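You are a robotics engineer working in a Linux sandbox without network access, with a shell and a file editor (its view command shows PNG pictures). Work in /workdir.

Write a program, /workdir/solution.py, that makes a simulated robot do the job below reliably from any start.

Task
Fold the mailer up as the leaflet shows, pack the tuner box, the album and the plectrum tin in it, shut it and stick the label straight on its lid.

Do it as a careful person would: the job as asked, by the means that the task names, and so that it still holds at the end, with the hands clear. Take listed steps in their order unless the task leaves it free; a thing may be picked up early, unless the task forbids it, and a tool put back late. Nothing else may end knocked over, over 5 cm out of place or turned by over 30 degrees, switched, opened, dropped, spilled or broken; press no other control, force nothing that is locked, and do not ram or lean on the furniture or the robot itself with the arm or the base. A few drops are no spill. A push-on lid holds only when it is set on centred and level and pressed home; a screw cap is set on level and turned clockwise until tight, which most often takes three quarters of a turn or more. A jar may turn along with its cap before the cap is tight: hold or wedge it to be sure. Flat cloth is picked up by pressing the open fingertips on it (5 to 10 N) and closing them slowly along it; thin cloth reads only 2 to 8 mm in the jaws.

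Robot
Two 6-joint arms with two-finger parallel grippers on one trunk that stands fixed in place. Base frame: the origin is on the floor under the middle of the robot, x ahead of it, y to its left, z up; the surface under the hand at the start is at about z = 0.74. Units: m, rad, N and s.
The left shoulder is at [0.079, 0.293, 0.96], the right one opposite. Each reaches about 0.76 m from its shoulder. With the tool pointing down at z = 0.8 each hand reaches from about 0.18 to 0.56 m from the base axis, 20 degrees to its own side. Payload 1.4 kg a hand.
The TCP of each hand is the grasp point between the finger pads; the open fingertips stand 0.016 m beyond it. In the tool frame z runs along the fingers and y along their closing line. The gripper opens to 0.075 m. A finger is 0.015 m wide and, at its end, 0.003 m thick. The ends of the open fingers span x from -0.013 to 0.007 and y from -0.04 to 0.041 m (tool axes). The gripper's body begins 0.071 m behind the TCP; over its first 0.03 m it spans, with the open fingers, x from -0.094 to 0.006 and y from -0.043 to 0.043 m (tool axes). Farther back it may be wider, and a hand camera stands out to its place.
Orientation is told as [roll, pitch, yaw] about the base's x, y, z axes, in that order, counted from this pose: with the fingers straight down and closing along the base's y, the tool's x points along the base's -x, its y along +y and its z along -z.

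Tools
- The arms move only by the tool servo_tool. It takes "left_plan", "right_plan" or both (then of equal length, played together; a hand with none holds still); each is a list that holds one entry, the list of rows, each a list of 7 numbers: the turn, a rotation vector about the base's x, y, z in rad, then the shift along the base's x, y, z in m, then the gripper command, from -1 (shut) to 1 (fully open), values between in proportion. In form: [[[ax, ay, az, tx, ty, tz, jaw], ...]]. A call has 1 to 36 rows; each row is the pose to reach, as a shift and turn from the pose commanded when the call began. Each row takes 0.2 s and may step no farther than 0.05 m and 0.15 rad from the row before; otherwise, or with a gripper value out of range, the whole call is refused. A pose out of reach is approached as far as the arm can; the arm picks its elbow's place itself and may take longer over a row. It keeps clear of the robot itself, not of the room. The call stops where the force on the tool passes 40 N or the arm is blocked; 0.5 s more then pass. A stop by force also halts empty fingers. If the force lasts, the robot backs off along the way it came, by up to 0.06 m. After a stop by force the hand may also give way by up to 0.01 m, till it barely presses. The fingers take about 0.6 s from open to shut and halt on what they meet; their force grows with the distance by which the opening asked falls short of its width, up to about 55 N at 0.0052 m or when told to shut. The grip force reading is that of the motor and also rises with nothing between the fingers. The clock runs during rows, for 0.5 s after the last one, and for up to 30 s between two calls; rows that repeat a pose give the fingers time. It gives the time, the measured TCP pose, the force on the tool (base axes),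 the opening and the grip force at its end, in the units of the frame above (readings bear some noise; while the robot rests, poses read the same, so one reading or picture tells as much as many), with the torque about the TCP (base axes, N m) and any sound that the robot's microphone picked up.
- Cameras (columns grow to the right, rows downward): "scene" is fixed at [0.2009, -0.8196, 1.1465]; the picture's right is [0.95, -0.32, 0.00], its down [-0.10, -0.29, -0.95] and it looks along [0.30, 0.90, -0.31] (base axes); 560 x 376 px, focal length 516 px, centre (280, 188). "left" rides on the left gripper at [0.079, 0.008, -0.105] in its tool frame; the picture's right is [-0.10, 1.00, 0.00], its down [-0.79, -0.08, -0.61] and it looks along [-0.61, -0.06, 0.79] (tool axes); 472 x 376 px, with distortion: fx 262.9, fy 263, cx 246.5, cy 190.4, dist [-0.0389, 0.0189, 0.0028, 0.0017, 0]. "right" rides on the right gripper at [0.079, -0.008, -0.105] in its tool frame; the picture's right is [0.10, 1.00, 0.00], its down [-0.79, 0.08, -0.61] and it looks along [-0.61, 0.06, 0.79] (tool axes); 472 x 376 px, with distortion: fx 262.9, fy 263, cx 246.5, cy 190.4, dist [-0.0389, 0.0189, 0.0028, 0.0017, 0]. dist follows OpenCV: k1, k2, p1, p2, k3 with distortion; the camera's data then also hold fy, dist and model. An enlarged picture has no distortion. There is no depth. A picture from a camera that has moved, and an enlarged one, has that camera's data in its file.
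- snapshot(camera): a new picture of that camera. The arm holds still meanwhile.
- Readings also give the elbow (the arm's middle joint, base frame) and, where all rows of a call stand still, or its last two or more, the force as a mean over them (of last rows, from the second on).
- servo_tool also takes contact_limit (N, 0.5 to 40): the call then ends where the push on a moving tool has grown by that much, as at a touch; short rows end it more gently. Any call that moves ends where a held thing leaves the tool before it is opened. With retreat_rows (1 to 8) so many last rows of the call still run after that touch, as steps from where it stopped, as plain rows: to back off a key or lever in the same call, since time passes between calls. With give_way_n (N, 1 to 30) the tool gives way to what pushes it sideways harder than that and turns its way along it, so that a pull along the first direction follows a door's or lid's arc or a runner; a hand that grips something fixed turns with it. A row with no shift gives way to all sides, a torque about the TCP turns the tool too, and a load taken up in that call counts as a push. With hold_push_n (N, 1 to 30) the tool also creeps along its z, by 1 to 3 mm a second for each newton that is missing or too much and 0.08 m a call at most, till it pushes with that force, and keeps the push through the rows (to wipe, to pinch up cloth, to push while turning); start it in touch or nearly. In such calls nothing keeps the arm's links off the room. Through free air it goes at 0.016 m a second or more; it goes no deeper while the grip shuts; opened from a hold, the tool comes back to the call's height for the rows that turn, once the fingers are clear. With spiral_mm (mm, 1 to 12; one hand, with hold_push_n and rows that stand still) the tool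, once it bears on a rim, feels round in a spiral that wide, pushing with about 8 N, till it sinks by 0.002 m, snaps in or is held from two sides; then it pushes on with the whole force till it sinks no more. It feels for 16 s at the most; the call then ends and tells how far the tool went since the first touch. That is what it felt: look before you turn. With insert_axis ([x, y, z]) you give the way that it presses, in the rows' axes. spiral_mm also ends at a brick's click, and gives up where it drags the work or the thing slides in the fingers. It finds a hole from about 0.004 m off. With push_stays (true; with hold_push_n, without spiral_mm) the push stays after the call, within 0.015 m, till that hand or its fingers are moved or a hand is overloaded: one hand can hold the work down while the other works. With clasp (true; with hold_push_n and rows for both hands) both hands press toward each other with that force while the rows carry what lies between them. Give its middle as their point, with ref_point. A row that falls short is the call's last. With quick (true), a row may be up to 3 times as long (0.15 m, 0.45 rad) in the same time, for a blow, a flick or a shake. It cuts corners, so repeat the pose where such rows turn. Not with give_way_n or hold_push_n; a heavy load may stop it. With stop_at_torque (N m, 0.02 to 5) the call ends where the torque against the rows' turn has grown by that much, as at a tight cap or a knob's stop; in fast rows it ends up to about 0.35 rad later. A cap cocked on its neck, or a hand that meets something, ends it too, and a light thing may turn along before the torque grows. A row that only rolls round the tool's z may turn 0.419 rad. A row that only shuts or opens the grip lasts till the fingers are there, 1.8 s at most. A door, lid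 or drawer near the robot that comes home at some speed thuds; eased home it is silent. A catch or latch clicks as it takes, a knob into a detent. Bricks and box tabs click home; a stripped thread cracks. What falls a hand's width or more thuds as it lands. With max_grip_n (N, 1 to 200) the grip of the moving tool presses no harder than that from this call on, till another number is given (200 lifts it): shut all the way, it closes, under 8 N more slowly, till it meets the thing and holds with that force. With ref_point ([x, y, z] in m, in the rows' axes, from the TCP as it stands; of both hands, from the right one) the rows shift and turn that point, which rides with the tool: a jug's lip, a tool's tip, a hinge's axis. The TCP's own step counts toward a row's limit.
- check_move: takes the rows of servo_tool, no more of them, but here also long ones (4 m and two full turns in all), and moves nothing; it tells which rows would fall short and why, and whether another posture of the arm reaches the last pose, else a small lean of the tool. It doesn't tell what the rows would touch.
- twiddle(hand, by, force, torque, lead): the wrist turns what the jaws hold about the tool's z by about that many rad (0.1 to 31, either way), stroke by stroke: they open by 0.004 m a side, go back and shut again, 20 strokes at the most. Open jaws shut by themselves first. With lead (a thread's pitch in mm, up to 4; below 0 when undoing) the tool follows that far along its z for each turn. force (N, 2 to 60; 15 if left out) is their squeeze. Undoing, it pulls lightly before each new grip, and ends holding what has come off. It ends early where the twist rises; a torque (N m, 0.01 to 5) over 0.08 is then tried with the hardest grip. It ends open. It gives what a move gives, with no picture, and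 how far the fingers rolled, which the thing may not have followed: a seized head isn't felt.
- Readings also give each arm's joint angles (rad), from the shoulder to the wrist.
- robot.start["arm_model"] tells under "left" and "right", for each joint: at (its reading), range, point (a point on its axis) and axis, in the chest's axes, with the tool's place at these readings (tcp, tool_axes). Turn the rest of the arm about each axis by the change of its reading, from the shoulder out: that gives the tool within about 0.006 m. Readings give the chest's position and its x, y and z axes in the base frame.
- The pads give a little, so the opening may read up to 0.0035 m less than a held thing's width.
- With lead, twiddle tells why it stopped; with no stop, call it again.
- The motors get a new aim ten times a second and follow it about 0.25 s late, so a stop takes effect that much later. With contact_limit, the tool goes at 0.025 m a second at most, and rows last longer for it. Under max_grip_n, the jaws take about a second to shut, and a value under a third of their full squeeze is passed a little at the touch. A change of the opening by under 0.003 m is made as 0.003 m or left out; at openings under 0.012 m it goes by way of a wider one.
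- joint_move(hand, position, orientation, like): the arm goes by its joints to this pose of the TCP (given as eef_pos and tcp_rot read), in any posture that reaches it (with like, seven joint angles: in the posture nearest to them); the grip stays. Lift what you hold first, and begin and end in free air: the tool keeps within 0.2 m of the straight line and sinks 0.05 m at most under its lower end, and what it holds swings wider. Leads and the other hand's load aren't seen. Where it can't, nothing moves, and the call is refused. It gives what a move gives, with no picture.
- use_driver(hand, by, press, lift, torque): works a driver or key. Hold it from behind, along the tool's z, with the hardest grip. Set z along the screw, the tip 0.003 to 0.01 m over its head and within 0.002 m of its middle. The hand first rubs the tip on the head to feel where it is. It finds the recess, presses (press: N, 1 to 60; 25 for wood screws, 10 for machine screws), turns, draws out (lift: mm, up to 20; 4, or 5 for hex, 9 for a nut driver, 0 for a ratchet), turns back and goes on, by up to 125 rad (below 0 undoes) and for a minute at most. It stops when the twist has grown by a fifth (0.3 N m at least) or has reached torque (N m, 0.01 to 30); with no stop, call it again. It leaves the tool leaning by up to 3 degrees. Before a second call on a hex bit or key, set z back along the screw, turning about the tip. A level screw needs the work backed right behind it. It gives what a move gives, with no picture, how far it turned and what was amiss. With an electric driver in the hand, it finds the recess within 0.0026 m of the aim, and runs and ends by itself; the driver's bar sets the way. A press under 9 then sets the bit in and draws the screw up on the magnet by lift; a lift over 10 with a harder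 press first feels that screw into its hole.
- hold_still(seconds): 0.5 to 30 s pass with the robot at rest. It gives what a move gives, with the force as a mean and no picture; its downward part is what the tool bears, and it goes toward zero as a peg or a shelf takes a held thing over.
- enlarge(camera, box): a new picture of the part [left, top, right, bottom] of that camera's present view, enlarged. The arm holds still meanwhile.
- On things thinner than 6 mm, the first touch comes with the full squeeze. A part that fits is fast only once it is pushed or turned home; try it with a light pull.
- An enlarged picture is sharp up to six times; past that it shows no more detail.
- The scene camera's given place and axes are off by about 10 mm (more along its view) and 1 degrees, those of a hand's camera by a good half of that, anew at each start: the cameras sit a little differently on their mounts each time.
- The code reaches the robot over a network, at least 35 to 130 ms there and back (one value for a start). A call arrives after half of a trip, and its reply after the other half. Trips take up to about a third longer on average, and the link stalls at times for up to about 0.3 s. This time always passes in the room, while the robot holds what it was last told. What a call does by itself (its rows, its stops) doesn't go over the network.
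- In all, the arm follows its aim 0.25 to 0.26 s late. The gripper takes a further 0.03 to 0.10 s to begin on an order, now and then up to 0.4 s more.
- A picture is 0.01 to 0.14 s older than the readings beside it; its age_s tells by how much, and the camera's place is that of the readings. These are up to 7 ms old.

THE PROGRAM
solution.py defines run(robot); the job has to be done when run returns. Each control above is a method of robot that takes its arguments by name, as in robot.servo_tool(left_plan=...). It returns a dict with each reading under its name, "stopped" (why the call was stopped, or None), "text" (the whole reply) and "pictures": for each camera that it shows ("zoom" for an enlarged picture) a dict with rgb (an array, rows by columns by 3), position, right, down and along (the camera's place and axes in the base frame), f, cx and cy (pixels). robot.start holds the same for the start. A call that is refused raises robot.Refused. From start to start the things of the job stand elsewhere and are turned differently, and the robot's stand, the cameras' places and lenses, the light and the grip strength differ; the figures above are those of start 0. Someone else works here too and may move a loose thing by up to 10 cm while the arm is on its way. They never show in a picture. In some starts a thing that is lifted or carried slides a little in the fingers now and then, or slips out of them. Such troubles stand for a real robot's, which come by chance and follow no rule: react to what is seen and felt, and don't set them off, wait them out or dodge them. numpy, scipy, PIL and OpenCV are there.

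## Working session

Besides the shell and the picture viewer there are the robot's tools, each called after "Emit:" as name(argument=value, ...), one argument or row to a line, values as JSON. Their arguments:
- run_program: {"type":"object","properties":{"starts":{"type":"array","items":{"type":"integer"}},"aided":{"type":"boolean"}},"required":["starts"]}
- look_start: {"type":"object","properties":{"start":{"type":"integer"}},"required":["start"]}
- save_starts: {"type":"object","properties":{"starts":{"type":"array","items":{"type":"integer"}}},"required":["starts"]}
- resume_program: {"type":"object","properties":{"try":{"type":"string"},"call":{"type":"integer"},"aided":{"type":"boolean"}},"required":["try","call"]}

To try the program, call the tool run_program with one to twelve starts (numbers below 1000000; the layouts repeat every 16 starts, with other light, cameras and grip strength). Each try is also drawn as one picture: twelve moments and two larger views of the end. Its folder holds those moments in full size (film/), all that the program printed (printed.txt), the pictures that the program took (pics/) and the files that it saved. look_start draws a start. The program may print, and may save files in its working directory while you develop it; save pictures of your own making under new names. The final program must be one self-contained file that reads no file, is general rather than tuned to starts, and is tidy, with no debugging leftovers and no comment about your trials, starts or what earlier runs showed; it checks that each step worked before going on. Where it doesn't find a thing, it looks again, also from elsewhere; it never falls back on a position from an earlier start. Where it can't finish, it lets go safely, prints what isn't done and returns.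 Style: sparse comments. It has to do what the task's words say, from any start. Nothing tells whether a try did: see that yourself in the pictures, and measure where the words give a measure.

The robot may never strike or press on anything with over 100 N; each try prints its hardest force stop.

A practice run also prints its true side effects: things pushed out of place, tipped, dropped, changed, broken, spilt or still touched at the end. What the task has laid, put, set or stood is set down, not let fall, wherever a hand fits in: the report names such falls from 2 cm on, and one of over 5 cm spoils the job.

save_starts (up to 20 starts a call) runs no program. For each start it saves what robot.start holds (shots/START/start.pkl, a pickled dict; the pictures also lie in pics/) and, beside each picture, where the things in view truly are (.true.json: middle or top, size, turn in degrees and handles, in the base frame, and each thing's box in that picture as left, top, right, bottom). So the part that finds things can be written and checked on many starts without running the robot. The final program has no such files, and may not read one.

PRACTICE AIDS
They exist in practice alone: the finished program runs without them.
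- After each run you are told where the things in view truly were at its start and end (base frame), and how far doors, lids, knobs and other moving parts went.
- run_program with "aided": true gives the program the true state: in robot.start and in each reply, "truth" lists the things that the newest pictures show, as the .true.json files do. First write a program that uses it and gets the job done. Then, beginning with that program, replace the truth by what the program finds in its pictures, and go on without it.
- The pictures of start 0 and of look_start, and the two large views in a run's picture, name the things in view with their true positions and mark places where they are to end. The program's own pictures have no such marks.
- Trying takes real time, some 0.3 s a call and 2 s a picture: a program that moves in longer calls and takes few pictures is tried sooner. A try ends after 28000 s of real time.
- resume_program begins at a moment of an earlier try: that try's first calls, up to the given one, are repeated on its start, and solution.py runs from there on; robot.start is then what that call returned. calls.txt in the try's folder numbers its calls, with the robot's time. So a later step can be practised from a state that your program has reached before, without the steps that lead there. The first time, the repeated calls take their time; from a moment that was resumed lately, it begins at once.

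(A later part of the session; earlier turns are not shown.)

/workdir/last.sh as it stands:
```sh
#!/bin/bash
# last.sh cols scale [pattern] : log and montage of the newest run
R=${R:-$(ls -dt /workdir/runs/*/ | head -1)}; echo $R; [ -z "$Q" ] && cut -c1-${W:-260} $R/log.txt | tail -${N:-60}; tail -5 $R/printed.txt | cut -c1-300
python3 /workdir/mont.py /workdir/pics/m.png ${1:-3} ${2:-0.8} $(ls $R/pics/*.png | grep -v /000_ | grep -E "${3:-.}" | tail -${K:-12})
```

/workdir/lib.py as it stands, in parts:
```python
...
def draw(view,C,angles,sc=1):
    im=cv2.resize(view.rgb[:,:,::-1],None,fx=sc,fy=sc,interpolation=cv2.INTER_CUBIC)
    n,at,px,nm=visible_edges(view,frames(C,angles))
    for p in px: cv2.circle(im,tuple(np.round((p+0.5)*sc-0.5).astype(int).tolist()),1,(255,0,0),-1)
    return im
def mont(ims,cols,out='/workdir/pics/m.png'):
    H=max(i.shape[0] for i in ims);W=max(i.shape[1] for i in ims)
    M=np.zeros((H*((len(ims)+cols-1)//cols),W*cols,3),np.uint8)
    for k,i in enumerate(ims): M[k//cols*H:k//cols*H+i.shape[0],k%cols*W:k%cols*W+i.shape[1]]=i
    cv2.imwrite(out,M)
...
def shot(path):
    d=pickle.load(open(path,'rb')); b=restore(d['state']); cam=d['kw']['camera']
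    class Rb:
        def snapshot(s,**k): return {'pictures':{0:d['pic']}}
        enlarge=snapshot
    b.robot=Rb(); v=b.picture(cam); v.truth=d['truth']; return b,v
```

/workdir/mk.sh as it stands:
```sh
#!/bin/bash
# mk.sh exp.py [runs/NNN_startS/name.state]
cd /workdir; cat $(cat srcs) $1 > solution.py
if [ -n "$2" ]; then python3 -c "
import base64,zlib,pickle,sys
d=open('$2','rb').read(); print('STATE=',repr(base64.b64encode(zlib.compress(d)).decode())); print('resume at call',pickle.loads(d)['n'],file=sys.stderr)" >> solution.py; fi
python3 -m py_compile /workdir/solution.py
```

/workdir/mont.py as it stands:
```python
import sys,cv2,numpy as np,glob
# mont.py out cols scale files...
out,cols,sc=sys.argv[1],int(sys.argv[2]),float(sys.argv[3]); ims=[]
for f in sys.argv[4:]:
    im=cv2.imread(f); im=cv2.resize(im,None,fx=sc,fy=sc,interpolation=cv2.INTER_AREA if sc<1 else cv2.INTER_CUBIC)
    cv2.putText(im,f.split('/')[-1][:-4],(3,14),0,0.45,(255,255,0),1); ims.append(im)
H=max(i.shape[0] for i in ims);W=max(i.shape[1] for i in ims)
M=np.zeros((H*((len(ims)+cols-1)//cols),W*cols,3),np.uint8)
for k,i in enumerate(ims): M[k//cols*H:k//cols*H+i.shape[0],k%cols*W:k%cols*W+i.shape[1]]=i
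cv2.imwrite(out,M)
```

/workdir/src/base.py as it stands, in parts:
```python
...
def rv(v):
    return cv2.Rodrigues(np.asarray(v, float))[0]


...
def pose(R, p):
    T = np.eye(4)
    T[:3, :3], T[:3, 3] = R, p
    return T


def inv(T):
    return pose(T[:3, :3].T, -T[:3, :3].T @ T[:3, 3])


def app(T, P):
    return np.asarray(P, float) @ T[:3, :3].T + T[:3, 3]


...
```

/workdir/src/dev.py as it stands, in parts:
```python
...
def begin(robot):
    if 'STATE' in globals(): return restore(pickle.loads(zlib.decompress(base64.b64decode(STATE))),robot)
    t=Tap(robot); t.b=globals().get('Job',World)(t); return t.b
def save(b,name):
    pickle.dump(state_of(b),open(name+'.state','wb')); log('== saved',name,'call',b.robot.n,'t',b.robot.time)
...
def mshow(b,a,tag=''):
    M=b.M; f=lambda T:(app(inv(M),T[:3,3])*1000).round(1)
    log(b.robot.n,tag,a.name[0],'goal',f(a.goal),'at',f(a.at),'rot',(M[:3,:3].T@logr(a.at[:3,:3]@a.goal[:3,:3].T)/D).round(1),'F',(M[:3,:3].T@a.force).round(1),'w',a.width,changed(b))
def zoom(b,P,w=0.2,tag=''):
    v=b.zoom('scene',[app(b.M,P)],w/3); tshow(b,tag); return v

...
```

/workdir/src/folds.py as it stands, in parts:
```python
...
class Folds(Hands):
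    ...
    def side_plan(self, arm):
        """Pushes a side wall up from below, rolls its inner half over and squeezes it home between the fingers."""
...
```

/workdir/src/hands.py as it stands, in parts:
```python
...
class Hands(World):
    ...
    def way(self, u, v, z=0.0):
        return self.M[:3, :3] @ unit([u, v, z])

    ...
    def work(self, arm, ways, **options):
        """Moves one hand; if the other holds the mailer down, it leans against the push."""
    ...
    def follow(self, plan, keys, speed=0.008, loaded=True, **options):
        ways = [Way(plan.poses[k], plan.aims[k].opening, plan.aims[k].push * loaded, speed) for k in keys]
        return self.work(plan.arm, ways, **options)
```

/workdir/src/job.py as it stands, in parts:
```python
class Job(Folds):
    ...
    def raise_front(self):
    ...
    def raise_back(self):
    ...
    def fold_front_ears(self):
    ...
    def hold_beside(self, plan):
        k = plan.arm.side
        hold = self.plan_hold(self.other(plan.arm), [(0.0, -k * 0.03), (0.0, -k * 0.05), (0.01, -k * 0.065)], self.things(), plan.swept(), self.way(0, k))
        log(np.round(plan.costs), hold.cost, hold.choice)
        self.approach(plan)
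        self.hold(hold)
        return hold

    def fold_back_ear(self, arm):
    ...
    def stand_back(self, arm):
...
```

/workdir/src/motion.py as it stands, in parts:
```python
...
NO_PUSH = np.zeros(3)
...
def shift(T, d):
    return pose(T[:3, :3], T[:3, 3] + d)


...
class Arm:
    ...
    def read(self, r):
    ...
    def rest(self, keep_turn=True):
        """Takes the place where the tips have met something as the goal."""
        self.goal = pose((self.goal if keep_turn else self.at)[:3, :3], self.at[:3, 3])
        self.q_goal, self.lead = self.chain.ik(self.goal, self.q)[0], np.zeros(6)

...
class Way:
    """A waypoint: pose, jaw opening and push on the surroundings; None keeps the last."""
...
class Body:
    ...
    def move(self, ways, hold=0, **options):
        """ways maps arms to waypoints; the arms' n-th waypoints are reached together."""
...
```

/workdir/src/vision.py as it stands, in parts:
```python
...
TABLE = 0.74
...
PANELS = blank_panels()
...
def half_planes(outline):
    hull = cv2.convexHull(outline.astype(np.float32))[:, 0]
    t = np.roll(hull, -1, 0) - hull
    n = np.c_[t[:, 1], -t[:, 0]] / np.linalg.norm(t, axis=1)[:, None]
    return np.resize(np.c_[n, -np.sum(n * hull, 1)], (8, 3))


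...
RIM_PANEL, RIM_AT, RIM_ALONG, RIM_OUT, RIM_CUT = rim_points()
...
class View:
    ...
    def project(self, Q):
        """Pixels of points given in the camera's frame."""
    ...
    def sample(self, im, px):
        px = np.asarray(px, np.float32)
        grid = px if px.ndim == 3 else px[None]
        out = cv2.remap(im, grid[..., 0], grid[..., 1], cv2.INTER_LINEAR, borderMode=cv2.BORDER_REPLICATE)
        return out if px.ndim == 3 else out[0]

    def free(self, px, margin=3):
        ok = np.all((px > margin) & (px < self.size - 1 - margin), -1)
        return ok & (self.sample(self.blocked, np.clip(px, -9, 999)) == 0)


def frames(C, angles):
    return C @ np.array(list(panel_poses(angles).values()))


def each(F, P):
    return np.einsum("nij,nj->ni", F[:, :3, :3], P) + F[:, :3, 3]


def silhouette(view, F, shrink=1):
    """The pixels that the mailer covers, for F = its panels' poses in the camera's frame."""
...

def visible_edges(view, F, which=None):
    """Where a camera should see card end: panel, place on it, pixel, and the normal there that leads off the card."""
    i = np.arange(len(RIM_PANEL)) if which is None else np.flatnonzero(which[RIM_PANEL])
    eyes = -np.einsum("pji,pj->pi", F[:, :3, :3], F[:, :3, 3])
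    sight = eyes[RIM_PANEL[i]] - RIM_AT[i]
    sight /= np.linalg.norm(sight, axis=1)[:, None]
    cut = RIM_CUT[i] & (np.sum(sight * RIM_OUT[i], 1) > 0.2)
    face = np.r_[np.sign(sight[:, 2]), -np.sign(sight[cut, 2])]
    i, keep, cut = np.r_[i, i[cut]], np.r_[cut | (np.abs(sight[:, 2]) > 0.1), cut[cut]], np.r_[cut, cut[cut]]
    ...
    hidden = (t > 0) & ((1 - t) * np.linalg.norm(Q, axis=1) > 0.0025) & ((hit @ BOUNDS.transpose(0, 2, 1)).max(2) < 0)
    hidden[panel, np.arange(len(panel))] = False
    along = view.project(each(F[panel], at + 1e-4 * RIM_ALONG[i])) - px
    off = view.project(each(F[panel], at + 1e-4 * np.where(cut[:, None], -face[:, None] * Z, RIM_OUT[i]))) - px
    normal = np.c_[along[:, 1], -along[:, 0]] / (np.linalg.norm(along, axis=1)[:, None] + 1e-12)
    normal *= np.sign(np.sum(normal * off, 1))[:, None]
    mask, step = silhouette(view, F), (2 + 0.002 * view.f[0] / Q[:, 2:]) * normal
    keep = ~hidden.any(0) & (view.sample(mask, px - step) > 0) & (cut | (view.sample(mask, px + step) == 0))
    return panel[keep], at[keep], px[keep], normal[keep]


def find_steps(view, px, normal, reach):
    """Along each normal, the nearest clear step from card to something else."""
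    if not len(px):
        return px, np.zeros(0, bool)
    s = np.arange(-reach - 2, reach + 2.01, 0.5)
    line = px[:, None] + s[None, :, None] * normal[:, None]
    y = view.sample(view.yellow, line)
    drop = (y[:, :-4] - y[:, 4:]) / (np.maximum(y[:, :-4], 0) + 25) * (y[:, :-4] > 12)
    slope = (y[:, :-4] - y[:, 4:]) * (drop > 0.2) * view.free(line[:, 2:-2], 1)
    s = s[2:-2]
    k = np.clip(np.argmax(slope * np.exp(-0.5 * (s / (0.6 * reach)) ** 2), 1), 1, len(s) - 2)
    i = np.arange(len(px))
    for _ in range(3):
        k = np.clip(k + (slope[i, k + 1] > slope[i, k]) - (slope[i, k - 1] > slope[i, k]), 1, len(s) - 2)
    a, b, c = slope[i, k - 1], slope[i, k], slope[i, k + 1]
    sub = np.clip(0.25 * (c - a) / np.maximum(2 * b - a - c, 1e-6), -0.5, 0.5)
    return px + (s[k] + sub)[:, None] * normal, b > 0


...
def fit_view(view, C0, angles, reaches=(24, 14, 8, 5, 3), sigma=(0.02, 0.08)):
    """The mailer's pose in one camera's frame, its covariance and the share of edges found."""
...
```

```bash
cd /workdir && cut -c1-250 runs/049_start3/log.txt | grep -v travel | head -60
```

```text
[4. 4. 4. 4. 3. 3. 2. 2. 2. 2. 3. 2. 2. 1. 1. 1. 0. 0. 0.] 2.499404013422291 0
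   sight left 0.58 [-5.9  5.4  0.8]
== saved held1 call 264 t 602.3
265 ('side', 1) l goal [-14.4 230.1   4.9] at [-15.  230.9   2.4] rot [0.1 0.3 0.4] F [-1.7  0.7  1.3] w 0.0 {'inner_l': 41.0, 'top_l': -1.6, 'back': 88.8, 'bear_r': 91.5, 'front': 81.4, 'fear_r': 85.5, 'lid': 1.5, 'fear_l': 87.4}
266 ('side', 2) l goal [-14.4 195.1   6.9] at [-19.3 190.3   5.5] rot [-1.   1.   0.1] F [ 1.   1.9 -1.9] w 0.0 {'inner_l': 57.7, 'top_l': 0.5, 'outer_l': 1.2, 'bear_l': 88.4}
    267  {} ([0.378, 0.007, 0.741], -96.0, 0)
268 ('side', 3) l goal [-14.4 178.5  21.9] at [-16.8 181.1  20.4] rot [-0.   0.5  0.8] F [ 1.3  3.4 -1. ] w 0.0 {'outer_l': 10.7}
269 ('side', 4) l goal [-14.4 170.9  37.8] at [-16.3 173.6  37.1] rot [0.2 0.2 0.5] F [ 1.4  3.7 -1.4] w 0.0 {'top_l': 1.8, 'outer_l': 24.4}
270 ('side', 5) l goal [-14.4 159.5  51.1] at [-15.7 161.6  52.1] rot [-0.3  0.2  0.5] F [0.3 3.9 1.6] w 0.0 {'inner_l': 59.7, 'outer_l': 38.6}
    271  {} ([0.378, 0.007, 0.741], -96.0, 0)
272 ('side', [6, 7]) l goal [-14.4 140.5  61.6] at [-15.1 131.7  67.6] rot [-2.6  0.  -0.8] F [1.4 2.1 1.4] w 0.0259 {'top_l': 3.4, 'inner_l': 61.8, 'outer_l': 75.7, 'wing_l': -1.4}
273 ('side', 8) l goal [-14.5 133.2  60.6] at [-14.7 123.1  66.9] rot [-2.8 -0.2 -0.8] F [1.5 1.7 2. ] w 0.0378 {'top_l': 2.4, 'inner_l': 58.7, 'outer_l': 86.4, 'fear_l': 88.9}
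    274  {} ([0.378, 0.007, 0.741], -96.0, 0)
275 ('side', 9) l goal [-14.3 108.9  86.5] at [-20.  106.9  82.9] rot [-0.7  1.  -0.2] F [ 0.5  0.6 -1. ] w 0.0583 {'inner_l': 53.4, 'top_l': 0.9, 'bear_l': 89.4}
276 ('side', 10) l goal [-14.6 103.   77. ] at [-21.  100.9  71.7] rot [-0.4  1.6  0. ] F [-0.3 -0.   1.7] w 0.0616 {'top_l': 3.5, 'inner_l': 68.5}
277 ('side', 11) l goal [-14.5  96.3  70.3] at [-20.7  95.2  64.3] rot [-0.3  1.4  0. ] F [0.2 0.7 2.4] w 0.0536 {'top_l': 7.7, 'inner_l': 80.3, 'outer_l': 85.5}
278 ('side', 12) l goal [-14.5  91.3  63.4] at [-20.5  93.8  56.4] rot [0.5 1.7 0.7] F [-1.5  0.9  2.2] w 0.0479 {'top_l': 10.1, 'inner_l': 94.6, 'outer_l': 84.6}
    279  {} ([0.378, 0.007, 0.741], -96.0, 0)
280 ('side', 13) l goal [-14.4  89.9  55. ] at [-20.6  91.   48.6] rot [-0.   1.4  0.4] F [-2.   1.2  2.9] w 0.0479 {'inner_l': 105.2, 'outer_l': 89.6}
281 ('side', 14) l goal [-14.4  91.3  46. ] at [-20.7  92.6  38.2] rot [0.2 1.5 0.4] F [-0.9  0.3  2. ] w 0.0421 {'inner_l': 123.4}
282 ('side', 15) l goal [-14.4  94.5  37.9] at [-21.   92.4  32.4] rot [-0.7  1.6  0.4] F [-1.4  0.2  2.4] w 0.0378 {'fear_l': 89.9, 'inner_l': 131.6}
    283  {} ([0.378, 0.007, 0.741], -96.0, 0)
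  !! call 284 stopped: stopped in row 2 (left hand): the held thing left the tool; the commanded pose is now the measured one
285 ('side', 16) l goal [-14.4  99.   31. ] at [-20.   92.2  28.7] rot [-1.4  1.6 -0.8] F [-3.  -0.6  3.9] w 0.0302 {'inner_l': 130.0, 'top_l': 18.8}
286 ('side', 17) l goal [-14.4 103.9  25.7] at [-19.7  96.9  26.8] rot [-1.6  1.6 -0.6] F [-4.6  0.2  6.1] w 0.0212 {'inner_l': 126.0, 'top_l': 35.1}
287 ('side', 18) l goal [-14.4 109.4  22.5] at [-19.5 103.1  24.9] rot [-0.5  1.2 -0.2] F [-4.9 -3.8 16.8] w 0.0083 {'inner_l': 124.8, 'outer_l': 90.5, 'top_l': 54.2, 'front': 82.4}
    288  {} ([0.378, 0.007, 0.741], -96.0, 0)
289 crimp l goal [-14.4 109.4  22.5] at [-19.3 103.2  24.7] rot [-0.6  1.1 -0.1] F [-4.9 -3.5 14.1] w 0.0083 {'inner_l': 122.5, 'top_l': 56.9}
  look 298 3 share 0.68 moved [ 1. -1.] -0.0 err [3.4 0.5] 0.4 outer_l 90/51.3(0.2) top_l 90/28.3(0.0) inner_l 90/74.7(0.0)
== saved side1 call 298 t 650.1
[4. 4. 5. 4. 3. 3. 2. 2. 2. 2. 3. 2. 2. 1. 1. 1. 0. 0. 0.] 2.36412241063609 1
   sight right 0.68 [-5.1 -1.2  1.9]
== saved held-1 call 309 t 676.7
310 ('side', 1) r goal [ -13.  -246.1    6.1] at [ -23.  -250.4    2.3] rot [ 1.6  1.5 -1.1] F [-1.9 -6.7  8. ] w 0.0 {'inner_r': 19.6, 'fear_l': 87.4, 'bear_l': 88.4, 'outer_l': 45.3, 'inner_l': 76.0, 'top_l': 28.2, 'back': 81.3}
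311 ('side', 2) r goal [ -13.2 -192.1    8.1] at [ -20.2 -191.     8.9] rot [ 2.6 -0.1  0.6] F [-0.4 -2.1  1.2] w 0.0 {'inner_r': 42.1, 'top_r': 9.8, 'outer_r': 6.7}
    312  {} ([0.379, 0.005, 0.741], -96.0, 0)
313 ('side', 3) r goal [ -13.  -175.5   23.1] at [ -16.8 -179.1   20.9] rot [ 1.4  0.3 -0.3] F [-1.3 -4.3 -1.6] w 0.0 {'top_r': 10.9, 'outer_r': 15.9}
314 ('side', 4) r goal [ -13.  -167.9   38.9] at [ -16.9 -171.2   37. ] rot [ 1.6  0.1 -0.5] F [-2.  -4.3 -1. ] w 0.0 {'top_r': 7.6, 'inner_r': 32.5, 'outer_r': 32.1}
315 ('side', 5) r goal [ -13.  -156.5   52.2] at [ -15.8 -155.9   52.5] rot [2.4 0.1 0.2] F [-1.1 -3.  -2.4] w 0.0 {'top_r': 2.5, 'inner_r': 22.1, 'outer_r': 51.9}
    316  {} ([0.379, 0.005, 0.741], -96.0, 0)
317 ('side', [6, 7]) r goal [ -13.  -137.4   62.6] at [ -15.6 -134.6   62.1] rot [ 2.6 -0.6  0.3] F [ 0.2 -1.1 -2. ] w 0.0263 {'outer_r': 84.5, 'fear_r': 88.6}
318 ('side', 8) r goal [ -13.1 -130.2   61.7] at [ -15.9 -128.7   61.4] rot [2.8 0.1 0.3] F [-3.9 -7.6  7.5] w 0.0378 {'top_r': 4.3, 'outer_r': 92.8, 'fear_r': 112.7, 'bear_r': 108.1}
    319  {'fear_r': 114.4, 'bear_r': 109.5} ([0.379, 0.005, 0.741], -96.0, 0)
320 ('side', 9) r goal [ -12.9 -105.5   87.2] at [ -26.7 -134.3   61.4] rot [-4.5  2.7 -2.1] F [ 2.  -4.9 -5.5] w 0.059 {'top_r': 5.5, 'fear_r': 118.0, 'inner_l': 74.5, 'bear_r': 111.6}
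321 ('side', 10) r goal [-13.2 -99.8  77.9] at [ -27.8 -122.6   56.5] rot [-3.2  2.9 -1.4] F [-2.5 -7.6  5.2] w 0.0616 {'top_r': 7.0, 'outer_r': 102.4, 'fear_r': 149.2, 'front': 73.4, 'bear_r': 147.5}
322 ('side', 11) r goal [-13.2 -93.2  71.3] at [ -26.8 -115.3   57.2] rot [-2.   2.6 -0.7] F [ -5.1 -13.7  11.8] w 0.054 {'top_r': 12.9, 'outer_r': 105.2, 'fear_r': 151.2, 'front': 70.5, 'bear_r': 150.5}
323 ('side', 12) r goal [-13.1 -88.2  64.5] at [ -25.6 -109.6   58.1] rot [-1.8  2.8 -0.5] F [ -5.3 -12.6  18. ] w 0.0504 {'top_r': 17.3, 'outer_r': 108.6, 'fear_r': 152.3, 'bear_r': 151.5, 'front': 66.1}
    324  {} ([0.373, 0.008, 0.741], -99.0, 0)
325 ('side', 13) r goal [-13.1 -86.9  56.1] at [  -6.7 -103.9   59.6] rot [-0.8 -1.2 -2.2] F [ -3.8 -10.5  16.4] w 0.0472 {'top_r': 20.7, 'outer_r': 112.2, 'bear_r': 155.6, 'fear_r': 156.3, 'front': 60.9}
326 ('side', 14) r goal [-13.1 -88.3  47.2] at [  3.2 -96.4  58.6] rot [ 1.1 -3.9 -2.7] F [-3.1 -8.9 16.9] w 0.0428 {'outer_r': 117.9, 'bear_r': 159.8, 'fear_r': 160.3, 'front': 54.3}
327 ('side', 15) r goal [-13.1 -91.5  39. ] at [  6.2 -88.   55.4] rot [ 2.9 -4.3 -2.4] F [-2.1 -4.9 16.6] w 0.0364 {'top_r': 33.7, 'outer_r': 123.6, 'front': 46.0}
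    328  {} ([0.373, 0.008, 0.741], -99.0, 0)
329 ('side', 16) r goal [-13.  -96.   32.1] at [  6.9 -82.5  53.5] rot [ 5.1 -4.9 -1.1] F [-2.6 -5.3 18. ] w 0.0302 {'top_r': 36.3, 'outer_r': 126.8, 'bear_r': 157.2, 'fear_r': 158.2, 'front': 40.7}
330 ('side', 17) r goal [ -13.  -100.9   26.8] at [  7.4 -76.3  51.9] rot [ 7.  -4.8 -0. ] F [-3.9 -3.4 16.7] w 0.0202 {'outer_r': 128.9, 'bear_r': 152.3, 'fear_r': 153.8, 'front': 36.4}
331 ('side', 18) r goal [ -13.  -106.4   23.6] at [  7.9 -66.6  52.1] rot [ 9.6 -5.7  1.2] F [-4.3  0.6 21. ] w 0.0 {'outer_r': 130.5, 'bear_r': 149.2, 'fear_r': 150.7, 'front': 32.9}
    332  {} ([0.373, 0.008, 0.741], -99.0, 0)
333 crimp r goal [ -13.  -106.4   23.6] at [  7.9 -65.6  51.4] rot [ 9.9 -6.   1.2] F [-4.1  1.6 15.4] w 0.0 {'top_r': 34.0, 'outer_r': 131.8, 'bear_r': 145.3, 'fear_r': 146.9, 'front': 28.3}
  look 342 3 share 0.09 moved [59. -2.] -10.0 err [67.3 -9.5] -5.7 outer_l 90/45.1(0.2) top_l 90/28.1(0.4) inner_l 90/74.4(0.0) outer_r 90/77.1(0.1) top_r 90/18.2(0.2) inner_r 90/22.5(0.1) fear_r 87/94.0(0.0)
== saved side-1 call 342 t 722.8
```

```bash
cd /workdir && cat > exp/e36.py <<'EOF'
def run(robot):
    b=begin(robot); L,R=b.left,b.right; arm=L; k=1
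    plan=b.side_plan(arm); hold=b.hold_beside(plan)
    b.follow(plan,range(1,17),0.005); mshow(b,arm,'rolled')
    b.follow(plan,[17,18],0.005); b.move({arm:Way()},hold=3); mshow(b,arm,'crimp'); save(b,'crimp')
    arm.rest(); T0=arm.goal; o=b.way(0,k); z0=T0[2,3]-TABLE
    for z,w in ((z0,0.035),(0.04,0.03),(0.048,0.03),(0.048,0.03)):
        T=shift(T0,(z-z0)*Z)
        b.work(arm,[Way(shift(arm.goal,-o*(w-0.009)/2),w,NO_PUSH,0.004),Way(shift(T,-o*(w-0.009)/2),speed=0.005)]); mshow(b,arm,'open')
        b.work(arm,[Way(T,0.009,speed=0.003),Way(T,0.0),Way(),Way()]); mshow(b,arm,'shut')
    zoom(b,(0,0.1,0.05),0.35)
    b.work(arm,[Way(opening=0.03)]); mshow(b,arm,'open')
    zoom(b,(0,0.1,0.05),0.35)
EOF
./mk.sh exp/e36.py runs/047_start3/stood.state; ls runs | tail -3
```

```text
048_start3
049_start3
050_start3resume at call 253
```

Emit:
resume_program(
  try="047_start3",
  call=253,
  aided=true,
)

```text
start 3: the program ran to its end; ended at 639 s after 26 calls; force stops 0; side effects: ml box is still touched; ml box left inner is still touched; picture: runs/051_start3/film.png
truly, at the start (base frame, m): mailer middle [0.364, -0.008, 0.741], turned -90.0 degrees; tuner box middle [0.432, 0.293, 0.749], turned 22.0 degrees; mailer inside top [0.368, -0.008, 0.743], turned -90.0 degrees; album middle [0.573, 0.24, 0.748], turned 86.0 degrees; plectrum tin middle [0.256, 0.31, 0.748], turned -111.0 degrees; label middle [0.484, -0.266, 0.815], turned -97.0 degrees; mailer front wall middle [0.266, -0.007, 0.741], turned to 0.0 degrees (shut 90.0, open 0.0); mailer right front ear middle [0.266, -0.142, 0.741], turned to -0.0 degrees (shut 90.0, open 0.0); mailer left inner wall middle [0.365, 0.201, 0.741], turned to 0.0 degrees (shut 90.0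, open 0.0); mailer right outer wall middle [0.362, -0.148, 0.741], turned to 0.0 degrees (shut 90.0, open 0.0); mailer left wall top middle [0.365, 0.167, 0.741], turned to 0.0 degrees (shut 90.0, open 0.0); mailer right wall top middle [0.362, -0.183, 0.741], turned to 0.0 degrees (shut 90.0, open 0.0); mailer left outer wall middle [0.365, 0.132, 0.741], turned to 0.0 degrees (shut 90.0, open 0.0); mailer left front ear middle [0.268, 0.128, 0.741], turned to -0.0 degrees (shut 90.0, open 0.0); mailer right inner wall middle [0.362, -0.217, 0.741], turned to 0.0 degrees (shut 90.0, open 0.0); mailer back wall middle [0.462, -0.009, 0.741], turned to -0.0 degrees (shut 90.0, open 0.0)
truly, at the end (base frame, m): mailer middle [0.378, 0.007, 0.741], turned -96.0 degrees; tuner box middle [0.432, 0.293, 0.749], turned 22.0 degrees; mailer inside top [0.382, 0.007, 0.743], turned -96.0 degrees; album middle [0.573, 0.24, 0.748], turned 86.0 degrees; plectrum tin middle [0.256, 0.31, 0.748], turned -111.0 degrees; mailer left wall top middle [0.389, 0.116, 0.807], turned to 39.7 degrees (shut 90.0, open 0.0); mailer left inner wall middle [0.387, 0.093, 0.787], turned to 101.2 degrees (shut 90.0, open 0.0); mailer left front ear middle [0.349, 0.116, 0.775], turned to 89.1 degrees (shut 90.0, open 0.0); mailer left outer wall middle [0.389, 0.116, 0.773], turned to 87.1 degrees (shut 90.0, open 0.0); mailer left back ear middle [0.426, 0.108, 0.772], turned to 89.4 degrees (shut 90.0, open 0.0); mailer back wall middle [0.445, 0.0, 0.773], turned to 88.6 degrees (shut 90.0, open 0.0); mailer right back ear middle [0.405, -0.1, 0.772], turned to 91.4 degrees (shut 90.0, open 0.0); mailer front wall middle [0.308, 0.014, 0.773], turned to 83.3 degrees (shut 90.0, open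 0.0); mailer right front ear middle [0.327, -0.096, 0.775], turned to 85.5 degrees (shut 90.0, open 0.0); mailer right outer wall middle [0.364, -0.132, 0.742], turned to 0.1 degrees (shut 90.0, open 0.0); mailer left lid wing middle [0.459, 0.12, 0.871], turned to -1.3 degrees (shut 90.0, open 0.0)
truly, parts that move: mailer front wall turns from 90 (shut) to 0 (open) degrees: 0 at the start, 0 to 83.3 on the way, 83.3 at the end; mailer right front ear turns from 90 (shut) to 0 (open) degrees: -0 at the start, -0 to 85.5 on the way, 85.5 at the end; mailer left inner wall turns from 90 (shut) to 0 (open) degrees: 0 at the start, 0 to 130.6 on the way, 101.2 at the end; mailer right outer wall turns from 90 (shut) to 0 (open) degrees: 0 at the start, 0 to 0.1 on the way, 0.1 at the end; mailer left wall top turns from 90 (shut) to 0 (open) degrees: 0 at the start, -1.6 to 56.7 on the way, 39.7 at the end; mailer right wall top turns from 90 (shut) to 0 (open) degrees: 0 at the start, -0.8 to 0 on the way, -0.7 at the end; mailer left outer wall turns from 90 (shut) to 0 (open) degrees: 0 at the start, 0 to 90.5 on the way, 87.1 at the end; mailer left front ear turns from 90 (shut) to 0 (open) degrees: -0 at the start, -0 to 90 on the way, 89.1 at the end
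```

```bash
cd /workdir && N=60 W=250 K=2 ./last.sh 2 0.9 zoom | grep -v travel
```

```text
/workdir/runs/051_start3/
[4. 4. 4. 4. 3. 3. 2. 2. 2. 2. 3. 2. 2. 1. 1. 1. 0. 0. 0.] 2.499404013422291 0
   sight left 0.56 [-5.7  5.1  0.7]
266 rolled l goal [-14.2  98.7  30.9] at [-19.5  91.8  30.4] rot [-1.6  1.5 -0.7] F [-2.   0.1  5.2] w 0.0302 {'fear_l': 89.9, 'inner_l': 130.6, 'outer_l': 90.4, 'top_l': 16.6, 'bear_l': 90.0, 'back': 88.7, 'bear_r': 91.5, 'front': 81.9, 'fear_r': 85
268 crimp l goal [-14.2 109.2  22.4] at [-19.1 103.3  26.2] rot [-1.1  1.1  0.2] F [-4.9 -3.5 13.3] w 0.0083 {'inner_l': 122.7, 'top_l': 56.7}
== saved crimp call 268 t 620.1
269 open l goal [-19.1  90.3  26.2] at [-20.   90.7  24.8] rot [-0.2  0.4  0.2] F [-2.1  0.7  2.2] w 0.0356 {'inner_l': 108.2, 'outer_l': 88.5, 'top_l': 41.4}
270 shut l goal [-19.1 103.3  26.2] at [-19.7 103.   24.4] rot [-0.1  0.   0.5] F [ 2.3 -1.5 -0.1] w 0.0083 {'inner_l': 122.8, 'outer_l': 90.5, 'top_l': 56.6, 'front': 82.9}
271 open l goal [-19.1  92.8  40. ] at [-19.9  94.6  36.1] rot [0.1 0.2 0.8] F [ 1.3  1.3 -2.6] w 0.0277 {'inner_l': 110.2, 'top_l': 40.2, 'outer_l': 89.1}
272 shut l goal [-19.1 103.3  40. ] at [-19.8 102.7  37.7] rot [-0.1  0.2  0.8] F [ 1.3 -1.1 -0.3] w 0.0079 {'top_l': 56.0, 'inner_l': 123.1, 'outer_l': 90.5}
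273 open l goal [-19.1  92.8  48. ] at [-19.1  95.4  46.7] rot [0.5 0.  0.8] F [ 0.5  1.  -2.8] w 0.0302 {'top_l': 38.0, 'inner_l': 101.3, 'outer_l': 87.2}
274 shut l goal [-19.1 103.3  48. ] at [-19.  102.6  46.9] rot [-0.7 -0.3  0.6] F [ 1.  -1.4  0.1] w 0.0079 {'top_l': 52.5, 'inner_l': 124.8, 'outer_l': 90.5}
275 open l goal [-19.1  92.8  48. ] at [-18.7  96.   48.2] rot [ 0.3 -0.5  0.6] F [-1.   2.   2.6] w 0.0299 {'top_l': 38.5, 'inner_l': 99.0, 'fear_l': 89.0, 'outer_l': 86.6}
276 shut l goal [-19.1 103.3  48. ] at [-18.2 102.5  48.5] rot [-0.5 -0.6  0.5] F [ 1.5 -1.7 -2. ] w 0.0083 {'top_l': 51.4, 'fear_l': 90.0, 'inner_l': 124.9, 'outer_l': 90.5}
    277  {} ([0.378, 0.007, 0.741], -96.0, 0)
278 open l goal [-19.1 103.3  48. ] at [-17.4 100.1  49.4] rot [-1.  -0.6 -0.4] F [ 1.  -1.8 -0.2] w 0.0302 {'top_l': 39.7, 'inner_l': 101.2, 'fear_l': 89.1, 'outer_l': 87.1}
    279  {} ([0.378, 0.007, 0.741], -96.0, 0)
```

```bash
cd /workdir
cat > exp/e37.py <<'EOF'
def run(robot):
    b=begin(robot); L,R=b.left,b.right
    b.station=pose(rv(Z*-6*D),[0.365,0.012,TABLE])
    b.raise_front(); save(b,'front')
    b.raise_back(); save(b,'back')
    b.fold_front_ears(); save(b,'fears')
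    for a in (L,R): b.fold_back_ear(a); save(b,'bear%d'%a.side)
    b.stand_back(L); save(b,'stood')
EOF
./mk.sh exp/e37.py runs/046_start3/survey.state
```

```text
resume at call 36
```

Emit:
resume_program(
  try="046_start3",
  call=36,
  aided=true,
)

```text
start 3: the program crashed; ended at 174 s after 65 calls; force stops 1, the hardest at 40 N; side effects: none; picture: runs/052_start3/film.png
truly, at the start (base frame, m): mailer middle [0.364, -0.008, 0.741], turned -90.0 degrees; tuner box middle [0.432, 0.293, 0.749], turned 22.0 degrees; mailer inside top [0.368, -0.008, 0.743], turned -90.0 degrees; album middle [0.573, 0.24, 0.748], turned 86.0 degrees; plectrum tin middle [0.256, 0.31, 0.748], turned -111.0 degrees; label middle [0.484, -0.266, 0.815], turned -97.0 degrees; mailer front wall middle [0.266, -0.007, 0.741], turned to 0.0 degrees (shut 90.0, open 0.0); mailer right front ear middle [0.266, -0.142, 0.741], turned to -0.0 degrees (shut 90.0, open 0.0); mailer left inner wall middle [0.365, 0.201, 0.741], turned to 0.0 degrees (shut 90.0, open 0.0); mailer right outer wall middle [0.362, -0.148, 0.741], turned to 0.0 degrees (shut 90.0, open 0.0); mailer left wall top middle [0.365, 0.167, 0.741], turned to 0.0 degrees (shut 90.0, open 0.0); mailer right wall top middle [0.362, -0.183, 0.741], turned to 0.0 degrees (shut 90.0, open 0.0); mailer left outer wall middle [0.365, 0.132, 0.741], turned to 0.0 degrees (shut 90.0, open 0.0); mailer left front ear middle [0.268, 0.128, 0.741], turned to -0.0 degrees (shut 90.0, open 0.0); mailer right inner wall middle [0.362, -0.217, 0.741], turned to 0.0 degrees (shut 90.0, open 0.0); mailer back wall middle [0.462, -0.009, 0.741], turned to -0.0 degrees (shut 90.0, open 0.0)
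truly, at the end (base frame, m): mailer middle [0.34, -0.008, 0.742], turned -92.0 degrees; tuner box middle [0.432, 0.293, 0.749], turned 22.0 degrees; mailer inside top [0.344, -0.008, 0.743], turned -92.0 degrees; album middle [0.573, 0.24, 0.748], turned 86.0 degrees; plectrum tin middle [0.256, 0.31, 0.748], turned -111.0 degrees; label middle [0.484, -0.266, 0.815], turned -97.0 degrees; mailer front wall middle [0.242, -0.004, 0.742], turned to 1.8 degrees (shut 90.0, open 0.0); mailer right front ear middle [0.237, -0.139, 0.743], turned to 0.6 degrees (shut 90.0, open 0.0); mailer right outer wall middle [0.334, -0.148, 0.742], turned to 0.1 degrees (shut 90.0, open 0.0); mailer right wall top middle [0.332, -0.183, 0.742], turned to -0.0 degrees (shut 90.0, open 0.0); mailer right inner wall middle [0.331, -0.217, 0.742], turned to 0.0 degrees (shut 90.0, open 0.0); mailer back wall middle [0.438, -0.012, 0.742], turned to -0.2 degrees (shut 90.0, open 0.0); mailer right back ear middle [0.431, -0.147, 0.742], turned to 0.0 degrees (shut 90.0, open 0.0); mailer left front ear middle [0.248, 0.131, 0.743], turned to 0.3 degrees (shut 90.0, open 0.0); mailer left outer wall middle [0.345, 0.132, 0.742], turned to 0.1 degrees (shut 90.0, open 0.0); mailer left wall top middle [0.347, 0.167, 0.742], turned to -0.1 degrees (shut 90.0, open 0.0)
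truly, parts that move: mailer front wall turns from 90 (shut) to 0 (open) degrees: 0 at the start, 0 to 1.9 on the way, 1.8 at the end; mailer right front ear turns from 90 (shut) to 0 (open) degrees: -0 at the start, -0 to 0.7 on the way, 0.6 at the end; mailer left inner wall turns from 90 (shut) to 0 (open) degrees: 0 at the start, 0 to 0 on the way, 0 at the end; mailer right outer wall turns from 90 (shut) to 0 (open) degrees: 0 at the start, 0 to 0.3 on the way, 0.1 at the end; mailer left wall top turns from 90 (shut) to 0 (open) degrees: 0 at the start, -0.1 to 0 on the way, -0.1 at the end; mailer right wall top turns from 90 (shut) to 0 (open) degrees: 0 at the start, -0.1 to 0 on the way, -0 at the end; mailer left outer wall turns from 90 (shut) to 0 (open) degrees: 0 at the start, 0 to 0.3 on the way, 0.1 at the end; mailer left front ear turns from 90 (shut) to 0 (open) degrees: -0 at the start, -0 to 0.4 on the way, 0.3 at the end
Traceback (most recent call last):
  File "solution.py", line 1678, in run
    b.raise_front(); save(b,'front')
    ~~~~~~~~~~~~~^^
  File "solution.py", line 1427, in raise_front
    self.prise(R, "front", (-0.129, -0.06), (-1, 0), 22)
    ~~~~~~~~~~^^^^^^^^^^^^^^^^^^^^^^^^^^^^^^^^^^^^^^^^^^
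  File "solution.py", line 1266, in prise
    self.take_edge(plan)
    ~~~~~~~~~~~~~~^^^^^^
  File "solution.py", line 1246, in take_edge
    raise Failed("a flap's edge was not caught")
<run_path>.Failed: a flap's edge was not caught
```

```bash
cd /workdir && N=90 W=220 K=2 ./last.sh 2 0.9 zoom | grep -v travel
```

```text
/workdir/runs/052_start3/
   sight right 0.0 [ 0. -0. -0.]
46 down r goal [-96.2 -62.5   2.5] at [-94.2 -60.7   4.1] rot [-0.  -0.6  0.5] F [-1.8  1.5 20.2] w 0.0749 {}
47 shut r goal [-96.2 -62.5   2.5] at [-94.4 -60.8   4. ] rot [ 0.1 -0.7  0.3] F [-3.1  1.3 21. ] w 0.0713 {}
48 roll r goal [-92.  -60.7  18.1] at [-78.5 -58.6  10.8] rot [ 0.6 -2.5  0.8] F [-0.2 -1.  17.3] w 0.032 {'front': 1.8}
   sight right 0.0 [ 0.  0. -0.]
60 down r goal [-97.  -60.5   4.7] at [-95.6 -58.3   5.7] rot [ 1.   0.3 -0. ] F [ 0.3 -0.7 16.7] w 0.0749 {'front': 0.1}
61 shut r goal [-97.  -60.5   4.7] at [-98.5 -57.9   5.2] rot [ 1.1  1.3 -0. ] F [-1.4 -1.2 19.8] w 0.054 {}
   sight right 0.0 [ 0. -0. -0.]
73 down r goal [-90.2 -55.4   4.8] at [-88.6 -53.5   6. ] rot [1.2 0.2 0.3] F [ 0.7 -2.2 20.3] w 0.0745 {}
74 shut r goal [-90.2 -55.4   4.8] at [-91.6 -50.3   5.6] rot [1.5 1.  0.2] F [-2.3  1.1 16.4] w 0.0 {}
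   sight right 0.0 [0. 0. 0.]
86 down r goal [-98.3 -64.1   4.4] at [-97.9 -60.9   5.5] rot [ 0.6  0.8 -0.1] F [ 0.3  0.4 19.2] w 0.0749 {}
87 shut r goal [-98.3 -64.1   4.4] at [-99.3 -59.    5.6] rot [ 1.3  1.1 -0.2] F [-1.6 -1.6 24.9] w 0.0151 {}
  !! call 88 stopped: stopped in row 3 (right hand): the force on the tool passed its limit at 40 N (the readings are from after the stop); the commanded pose is now the me
   sight right 0.0 [ 0. -0. -0.]
98 down r goal [-101.4  -61.9    4.4] at [-100.2  -59.8    5.5] rot [0.9 0.7 0.1] F [ 0.7 -0.4 19.4] w 0.0749 {}
99 shut r goal [-101.4  -61.9    4.4] at [-102.1  -58.2    5.4] rot [1.3 1.3 0.2] F [ 0.2 -1.1 17.9] w 0.031 {}
    self.take_edge(plan)
    ~~~~~~~~~~~~~~^^^^^^
  File "solution.py", line 1246, in take_edge
    raise Failed("a flap's edge was not caught")
<run_path>.Failed: a flap's edge was not caught
```

```bash
cd /workdir && grep sight runs/046_start3/log.txt runs/047_start3/log.txt | cut -c1-100; ls runs/052_start3/ runs/052_start3/pics; cat > t1.py <<'EOF'
from lib import *
ims=[]
for f in sorted(glob.glob('runs/052_start3/shot*.pkl'))[:3]:
    b,v=shot(f); ims.append(draw(v,inv(v.T)@b.M,b.angles)); print(f,len(visible_edges(v,frames(inv(v.T)@b.M,b.angles))[0]))
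mont(ims,3)
EOF
python3 t1.py
```

```text
runs/046_start3/log.txt:   sight left 0.65 [-5.3  1.3  2.3]
runs/046_start3/log.txt:   sight right 0.52 [-5.2 -0.3  0.6]
runs/046_start3/log.txt:   sight right 0.0 [0. 0. 0.]
runs/046_start3/log.txt:   sight right 0.82 [-1.9  2.2 -0.7]
runs/046_start3/log.txt:   sight left 0.78 [-3.4  3.6  4.7]
runs/046_start3/log.txt:   sight left 0.55 [-3.6 -1.1 -2.7]
runs/046_start3/log.txt:   sight right 0.74 [-6.  -0.2 -0.4]
runs/046_start3/log.txt:   sight left 0.55 [-4.1  3.7 -0.6]
runs/046_start3/log.txt:   sight right 0.62 [-0.2 -1.9  0.6]
runs/047_start3/log.txt:   sight left 0.63 [-3.7 -2.6  0.2]
runs/047_start3/log.txt:   sight right 0.72 [-4.  -0.7 -3. ]
runs/047_start3/log.txt:   sight left 0.67 [-2.8 -1.2 -4.3]
runs/047_start3/log.txt:   sight right 0.71 [-0.7 -0.   0.1]
runs/047_start3/log.txt:   sight left 0.58 [2.5 4.5 6.3]
runs/047_start3/log.txt:   sight left 0.58 [-5.5  4.3  0.1]
runs/052_start3/:
calls.txt
film
film.png
log.txt
pics
printed.txt
shot0040.pkl
shot0054.pkl
shot0067.pkl
shot0080.pkl
shot0092.pkl
solution.py
trace.txt

runs/052_start3/pics:
046_zoom.json
046_zoom.png
051_right.json
051_right.png
068_right.json
068_right.png
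085_right.json
085_right.png
101_right.json
101_right.png
115_right.json
115_right.png
runs/052_start3/shot0040.pkl 11
runs/052_start3/shot0054.pkl 11
runs/052_start3/shot0067.pkl 11
```

View /workdir/pics/m.png

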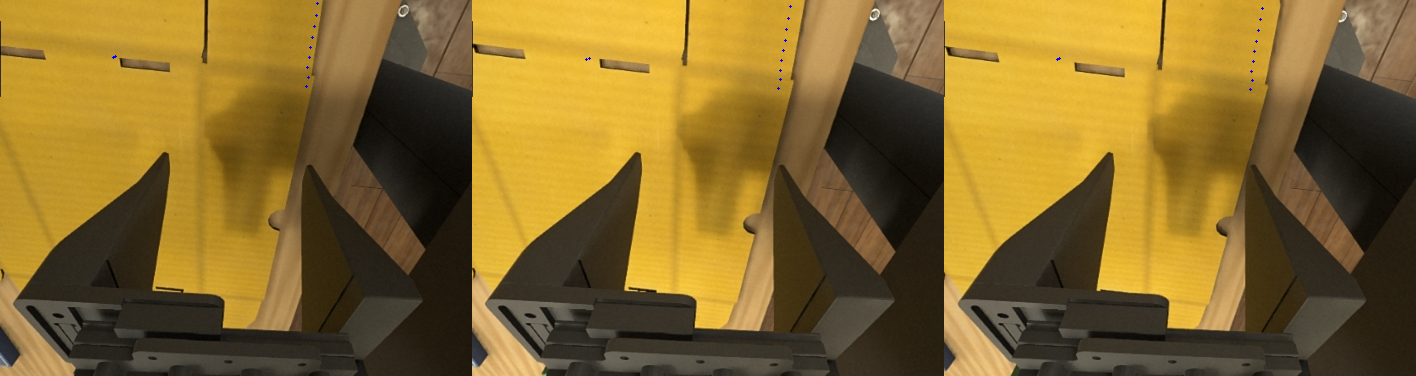

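```bash
cd /workdir && cat > t1.py <<'EOF'
from lib import *
ims=[]
for f in sorted(glob.glob('runs/052_start3/shot*.pkl'))[:1]:
    b,v=shot(f); im=draw(v,inv(v.T)@b.M,b.angles); im[v.blocked>0]//=2; ims.append(im)
    F=frames(inv(v.T)@b.M,b.angles); ims.append(cv2.cvtColor(silhouette(v,F)*200,cv2.COLOR_GRAY2BGR))
mont(ims,2)
EOF
python3 t1.py
```

```text
(no output)
```

View /workdir/pics/m.png

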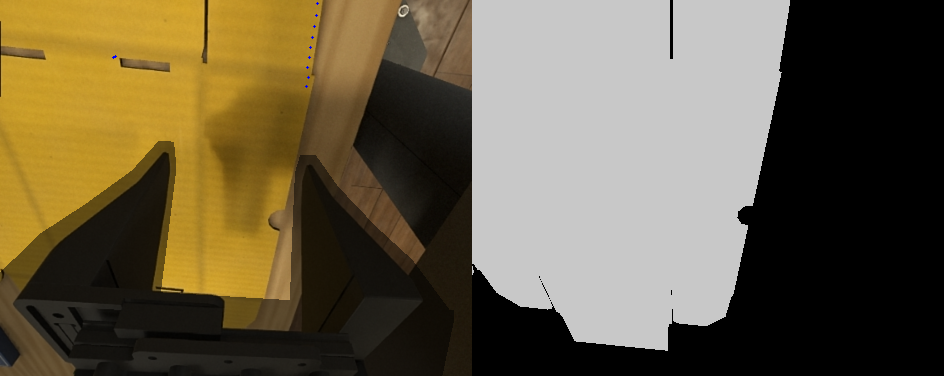

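```bash
cd /workdir && cat > t1.py <<'EOF'
from lib import *
b,v=shot('runs/052_start3/shot0040.pkl'); F=frames(inv(v.T)@b.M,b.angles)
print({k:round(a/D,1) for k,a in b.angles.items()})
i=np.flatnonzero((RIM_PANEL==1)&RIM_CUT)
eyes = -np.einsum("pji,pj->pi", F[:, :3, :3], F[:, :3, 3]); print(eyes[1])
s=eyes[1]-RIM_AT[i]; s/=np.linalg.norm(s,axis=1)[:,None]
px=v.project(each(F[RIM_PANEL[i]],RIM_AT[i]))
m=silhouette(v,F)
for k in range(0,len(i),3): print(RIM_AT[i[k]]*1000,RIM_OUT[i[k]],round(s[k]@RIM_OUT[i[k]],2),px[k],v.free(px[k:k+1]),v.sample(m,px[k:k+1]+[5,0]),v.sample(m,px[k:k+1]-[5,0]))
EOF
python3 t1.py
```

```text
{'floor': np.float64(0.0), 'front': np.float64(-0.1), 'back': np.float64(-0.5), 'lid': np.float64(0.5), 'tuck': np.float64(-0.7), 'outer_l': np.float64(-0.6), 'top_l': np.float64(-0.2), 'inner_l': np.float64(-0.2), 'fear_l': np.float64(-0.1), 'bear_l': np.float64(-0.5), 'wing_l': np.float64(-0.1), 'outer_r': np.float64(-0.0), 'top_r': np.float64(-0.2), 'inner_r': np.float64(-0.2), 'fear_r': np.float64(-0.1), 'bear_r': np.float64(-0.2), 'wing_r': np.float64(0.1)}
[-0.1  -0.13  0.16]
[-121.     6.     1.5] [-0.83 -0.55  0.  ] 0.27 [266.35 220.2 ] [ True] [0] [1]
[-129.     17.96    1.5 ] [-1.  0.  0.] -0.14 [273.99 232.26] [ True] [0] [1]
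[-129.     32.88    1.5 ] [-1.  0.  0.] -0.14 [271.21 245.07] [ True] [0] [1]
[-129.    47.8    1.5] [-1.  0.  0.] -0.13 [268.62 256.94] [ True] [0] [1]
[-129.     62.72    1.5 ] [-1.  0.  0.] -0.12 [266.22 267.96] [ True] [0] [1]
[-129.     77.64    1.5 ] [-1.  0.  0.] -0.12 [263.98 278.21] [ True] [0] [1]
[-129.     92.57    1.5 ] [-1.  0.  0.] -0.11 [261.9  287.78] [ True] [0] [1]
[-129.   -102.51    1.5 ] [-1.  0.  0.] -0.19 [307.63  76.29] [ True] [0] [1]
[-129.    -87.59    1.5 ] [-1.  0.  0.] -0.19 [301.98 102.61] [ True] [0] [1]
[-129.    -72.67    1.5 ] [-1.  0.  0.] -0.18 [296.87 126.41] [ True] [0] [1]
[-129.    -57.75    1.5 ] [-1.  0.  0.] -0.17 [292.22 148.02] [ True] [0] [1]
[-129.    -42.83    1.5 ] [-1.  0.  0.] -0.17 [287.97 167.71] [ True] [0] [1]
[-129.    -27.91    1.5 ] [-1.  0.  0.] -0.16 [284.09 185.7 ] [ True] [0] [1]
[-129.    -12.99    1.5 ] [-1.  0.  0.] -0.16 [280.52 202.18] [ True] [0] [1]
[-119.     0.     1.5] [-1.  0.  0.] -0.1 [264.9  214.11] [ True] [0] [1]
```

```bash
cd /workdir && cat > t1.py <<'EOF'
from lib import *
import inspect
b,v=shot('runs/052_start3/shot0040.pkl'); F=frames(inv(v.T)@b.M,b.angles)
src=open('src/vision.py').read(); a=src.index('def visible_edges'); src=src[a:src.index('def find_steps')].replace("    return panel[keep], at[keep], px[keep], normal[keep]","    return locals()")
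exec(src); d=visible_edges(v,F)
for k in np.flatnonzero(d['panel']==1)[::3]: print(d['at'][k]*1000,d['px'][k],d['normal'][k],d['step'][k],np.flatnonzero(d['hidden'][:,k]),d['cut'][k],d['keep'][k])
EOF
python3 t1.py | head -20
```

```text
[-121.    6.    3.] [266.4  221.46] [ 0.85 -0.53] [ 3.84 -2.43] [4] True False
[-129.     17.96    3.  ] [274.08 233.55] [0.98 0.21] [4.36 0.95] [4] False False
[-129.     32.88    3.  ] [271.27 246.38] [0.98 0.21] [4.27 0.93] [4] False False
[-129.    47.8    3. ] [268.67 258.26] [0.98 0.21] [4.18 0.92] [4] False False
[-129.     62.72    3.  ] [266.26 269.29] [0.98 0.21] [4.1 0.9] [4] False False
[-129.     77.64    3.  ] [264.01 279.55] [0.98 0.21] [4.03 0.88] [4] False False
[-129.     92.57    3.  ] [261.91 289.11] [0.98 0.21] [3.96 0.87] [4] False False
[-126.4  105.     3. ] [257.69 296.35] [-0.1  1. ] [-0.38  3.98] [4] False False
[-110.77  105.      3.  ] [242.18 294.85] [-0.1  1. ] [-0.39  3.99] [4] False False
[-95.15 105.     3.  ] [226.64 293.32] [-0.1  1. ] [-0.39  3.99] [4] False False
[-79.52 105.     3.  ] [211.08 291.77] [-0.1  1. ] [-0.4   3.99] [4] False False
[-66.5 102.5   3. ] [198.09 288.95] [-1.    0.01] [-4.02  0.05] [4] False False
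[-66.5  87.5   3. ] [197.97 279.51] [-1.    0.01] [-4.09  0.05] [4] False False
[-66.5  72.5   3. ] [197.85 269.39] [-1.    0.01] [-4.16  0.05] [4] False False
[-66.5  57.5   3. ] [197.73 258.53] [-1.    0.01] [-4.24  0.05] [4] False False
[-66.5  42.5   3. ] [197.6  246.84] [-1.    0.01] [-4.33  0.05] [4] False False
[-66.5  27.5   3. ] [197.47 234.22] [-1.    0.01] [-4.42  0.04] [4] False False
[-66.5  12.5   3. ] [197.34 220.57] [-1.    0.01] [-4.51  0.04] [4] False False
[-66.5  -2.5   3. ] [197.22 205.76] [-1.    0.01] [-4.62  0.04] [4] False False
[-66.5 -17.5   3. ] [197.1  189.66] [-1.    0.01] [-4.73  0.03] [] False False
```

```bash
cd /workdir && sed -i 's/-np.sum(n \* hull, 1)\], (8, 3))/-np.sum(n * hull, 1)], (10, 3))/' src/vision.py && cat > t1.py <<'EOF'
from lib import *
print([len(cv2.convexHull(p[3].astype(np.float32))) for p in PANELS.values()])
ims=[]
for f in sorted(glob.glob('runs/052_start3/shot*.pkl'))[:3]:
    b,v=shot(f); C,cov,share=fit_view(v,inv(v.T)@b.M,b.angles,(10,6,3)); print(share,(app(inv(b.M),app(v.T@C,[-0.1,-0.06,0]))*1000).round(1)); ims.append(draw(v,C,b.angles))
mont(ims,3)
EOF
python3 t1.py
```

```text
[4, 4, 4, 4, 10, 4, 4, 4, 7, 7, 7, 4, 4, 4, 7, 7, 7]
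0.7936507936507936 [-103.5  -56.6   -1.4]
0.8333333333333334 [-107.7  -54.2   -4.6]
0.7966101694915254 [-108.7  -54.9    0.1]
```

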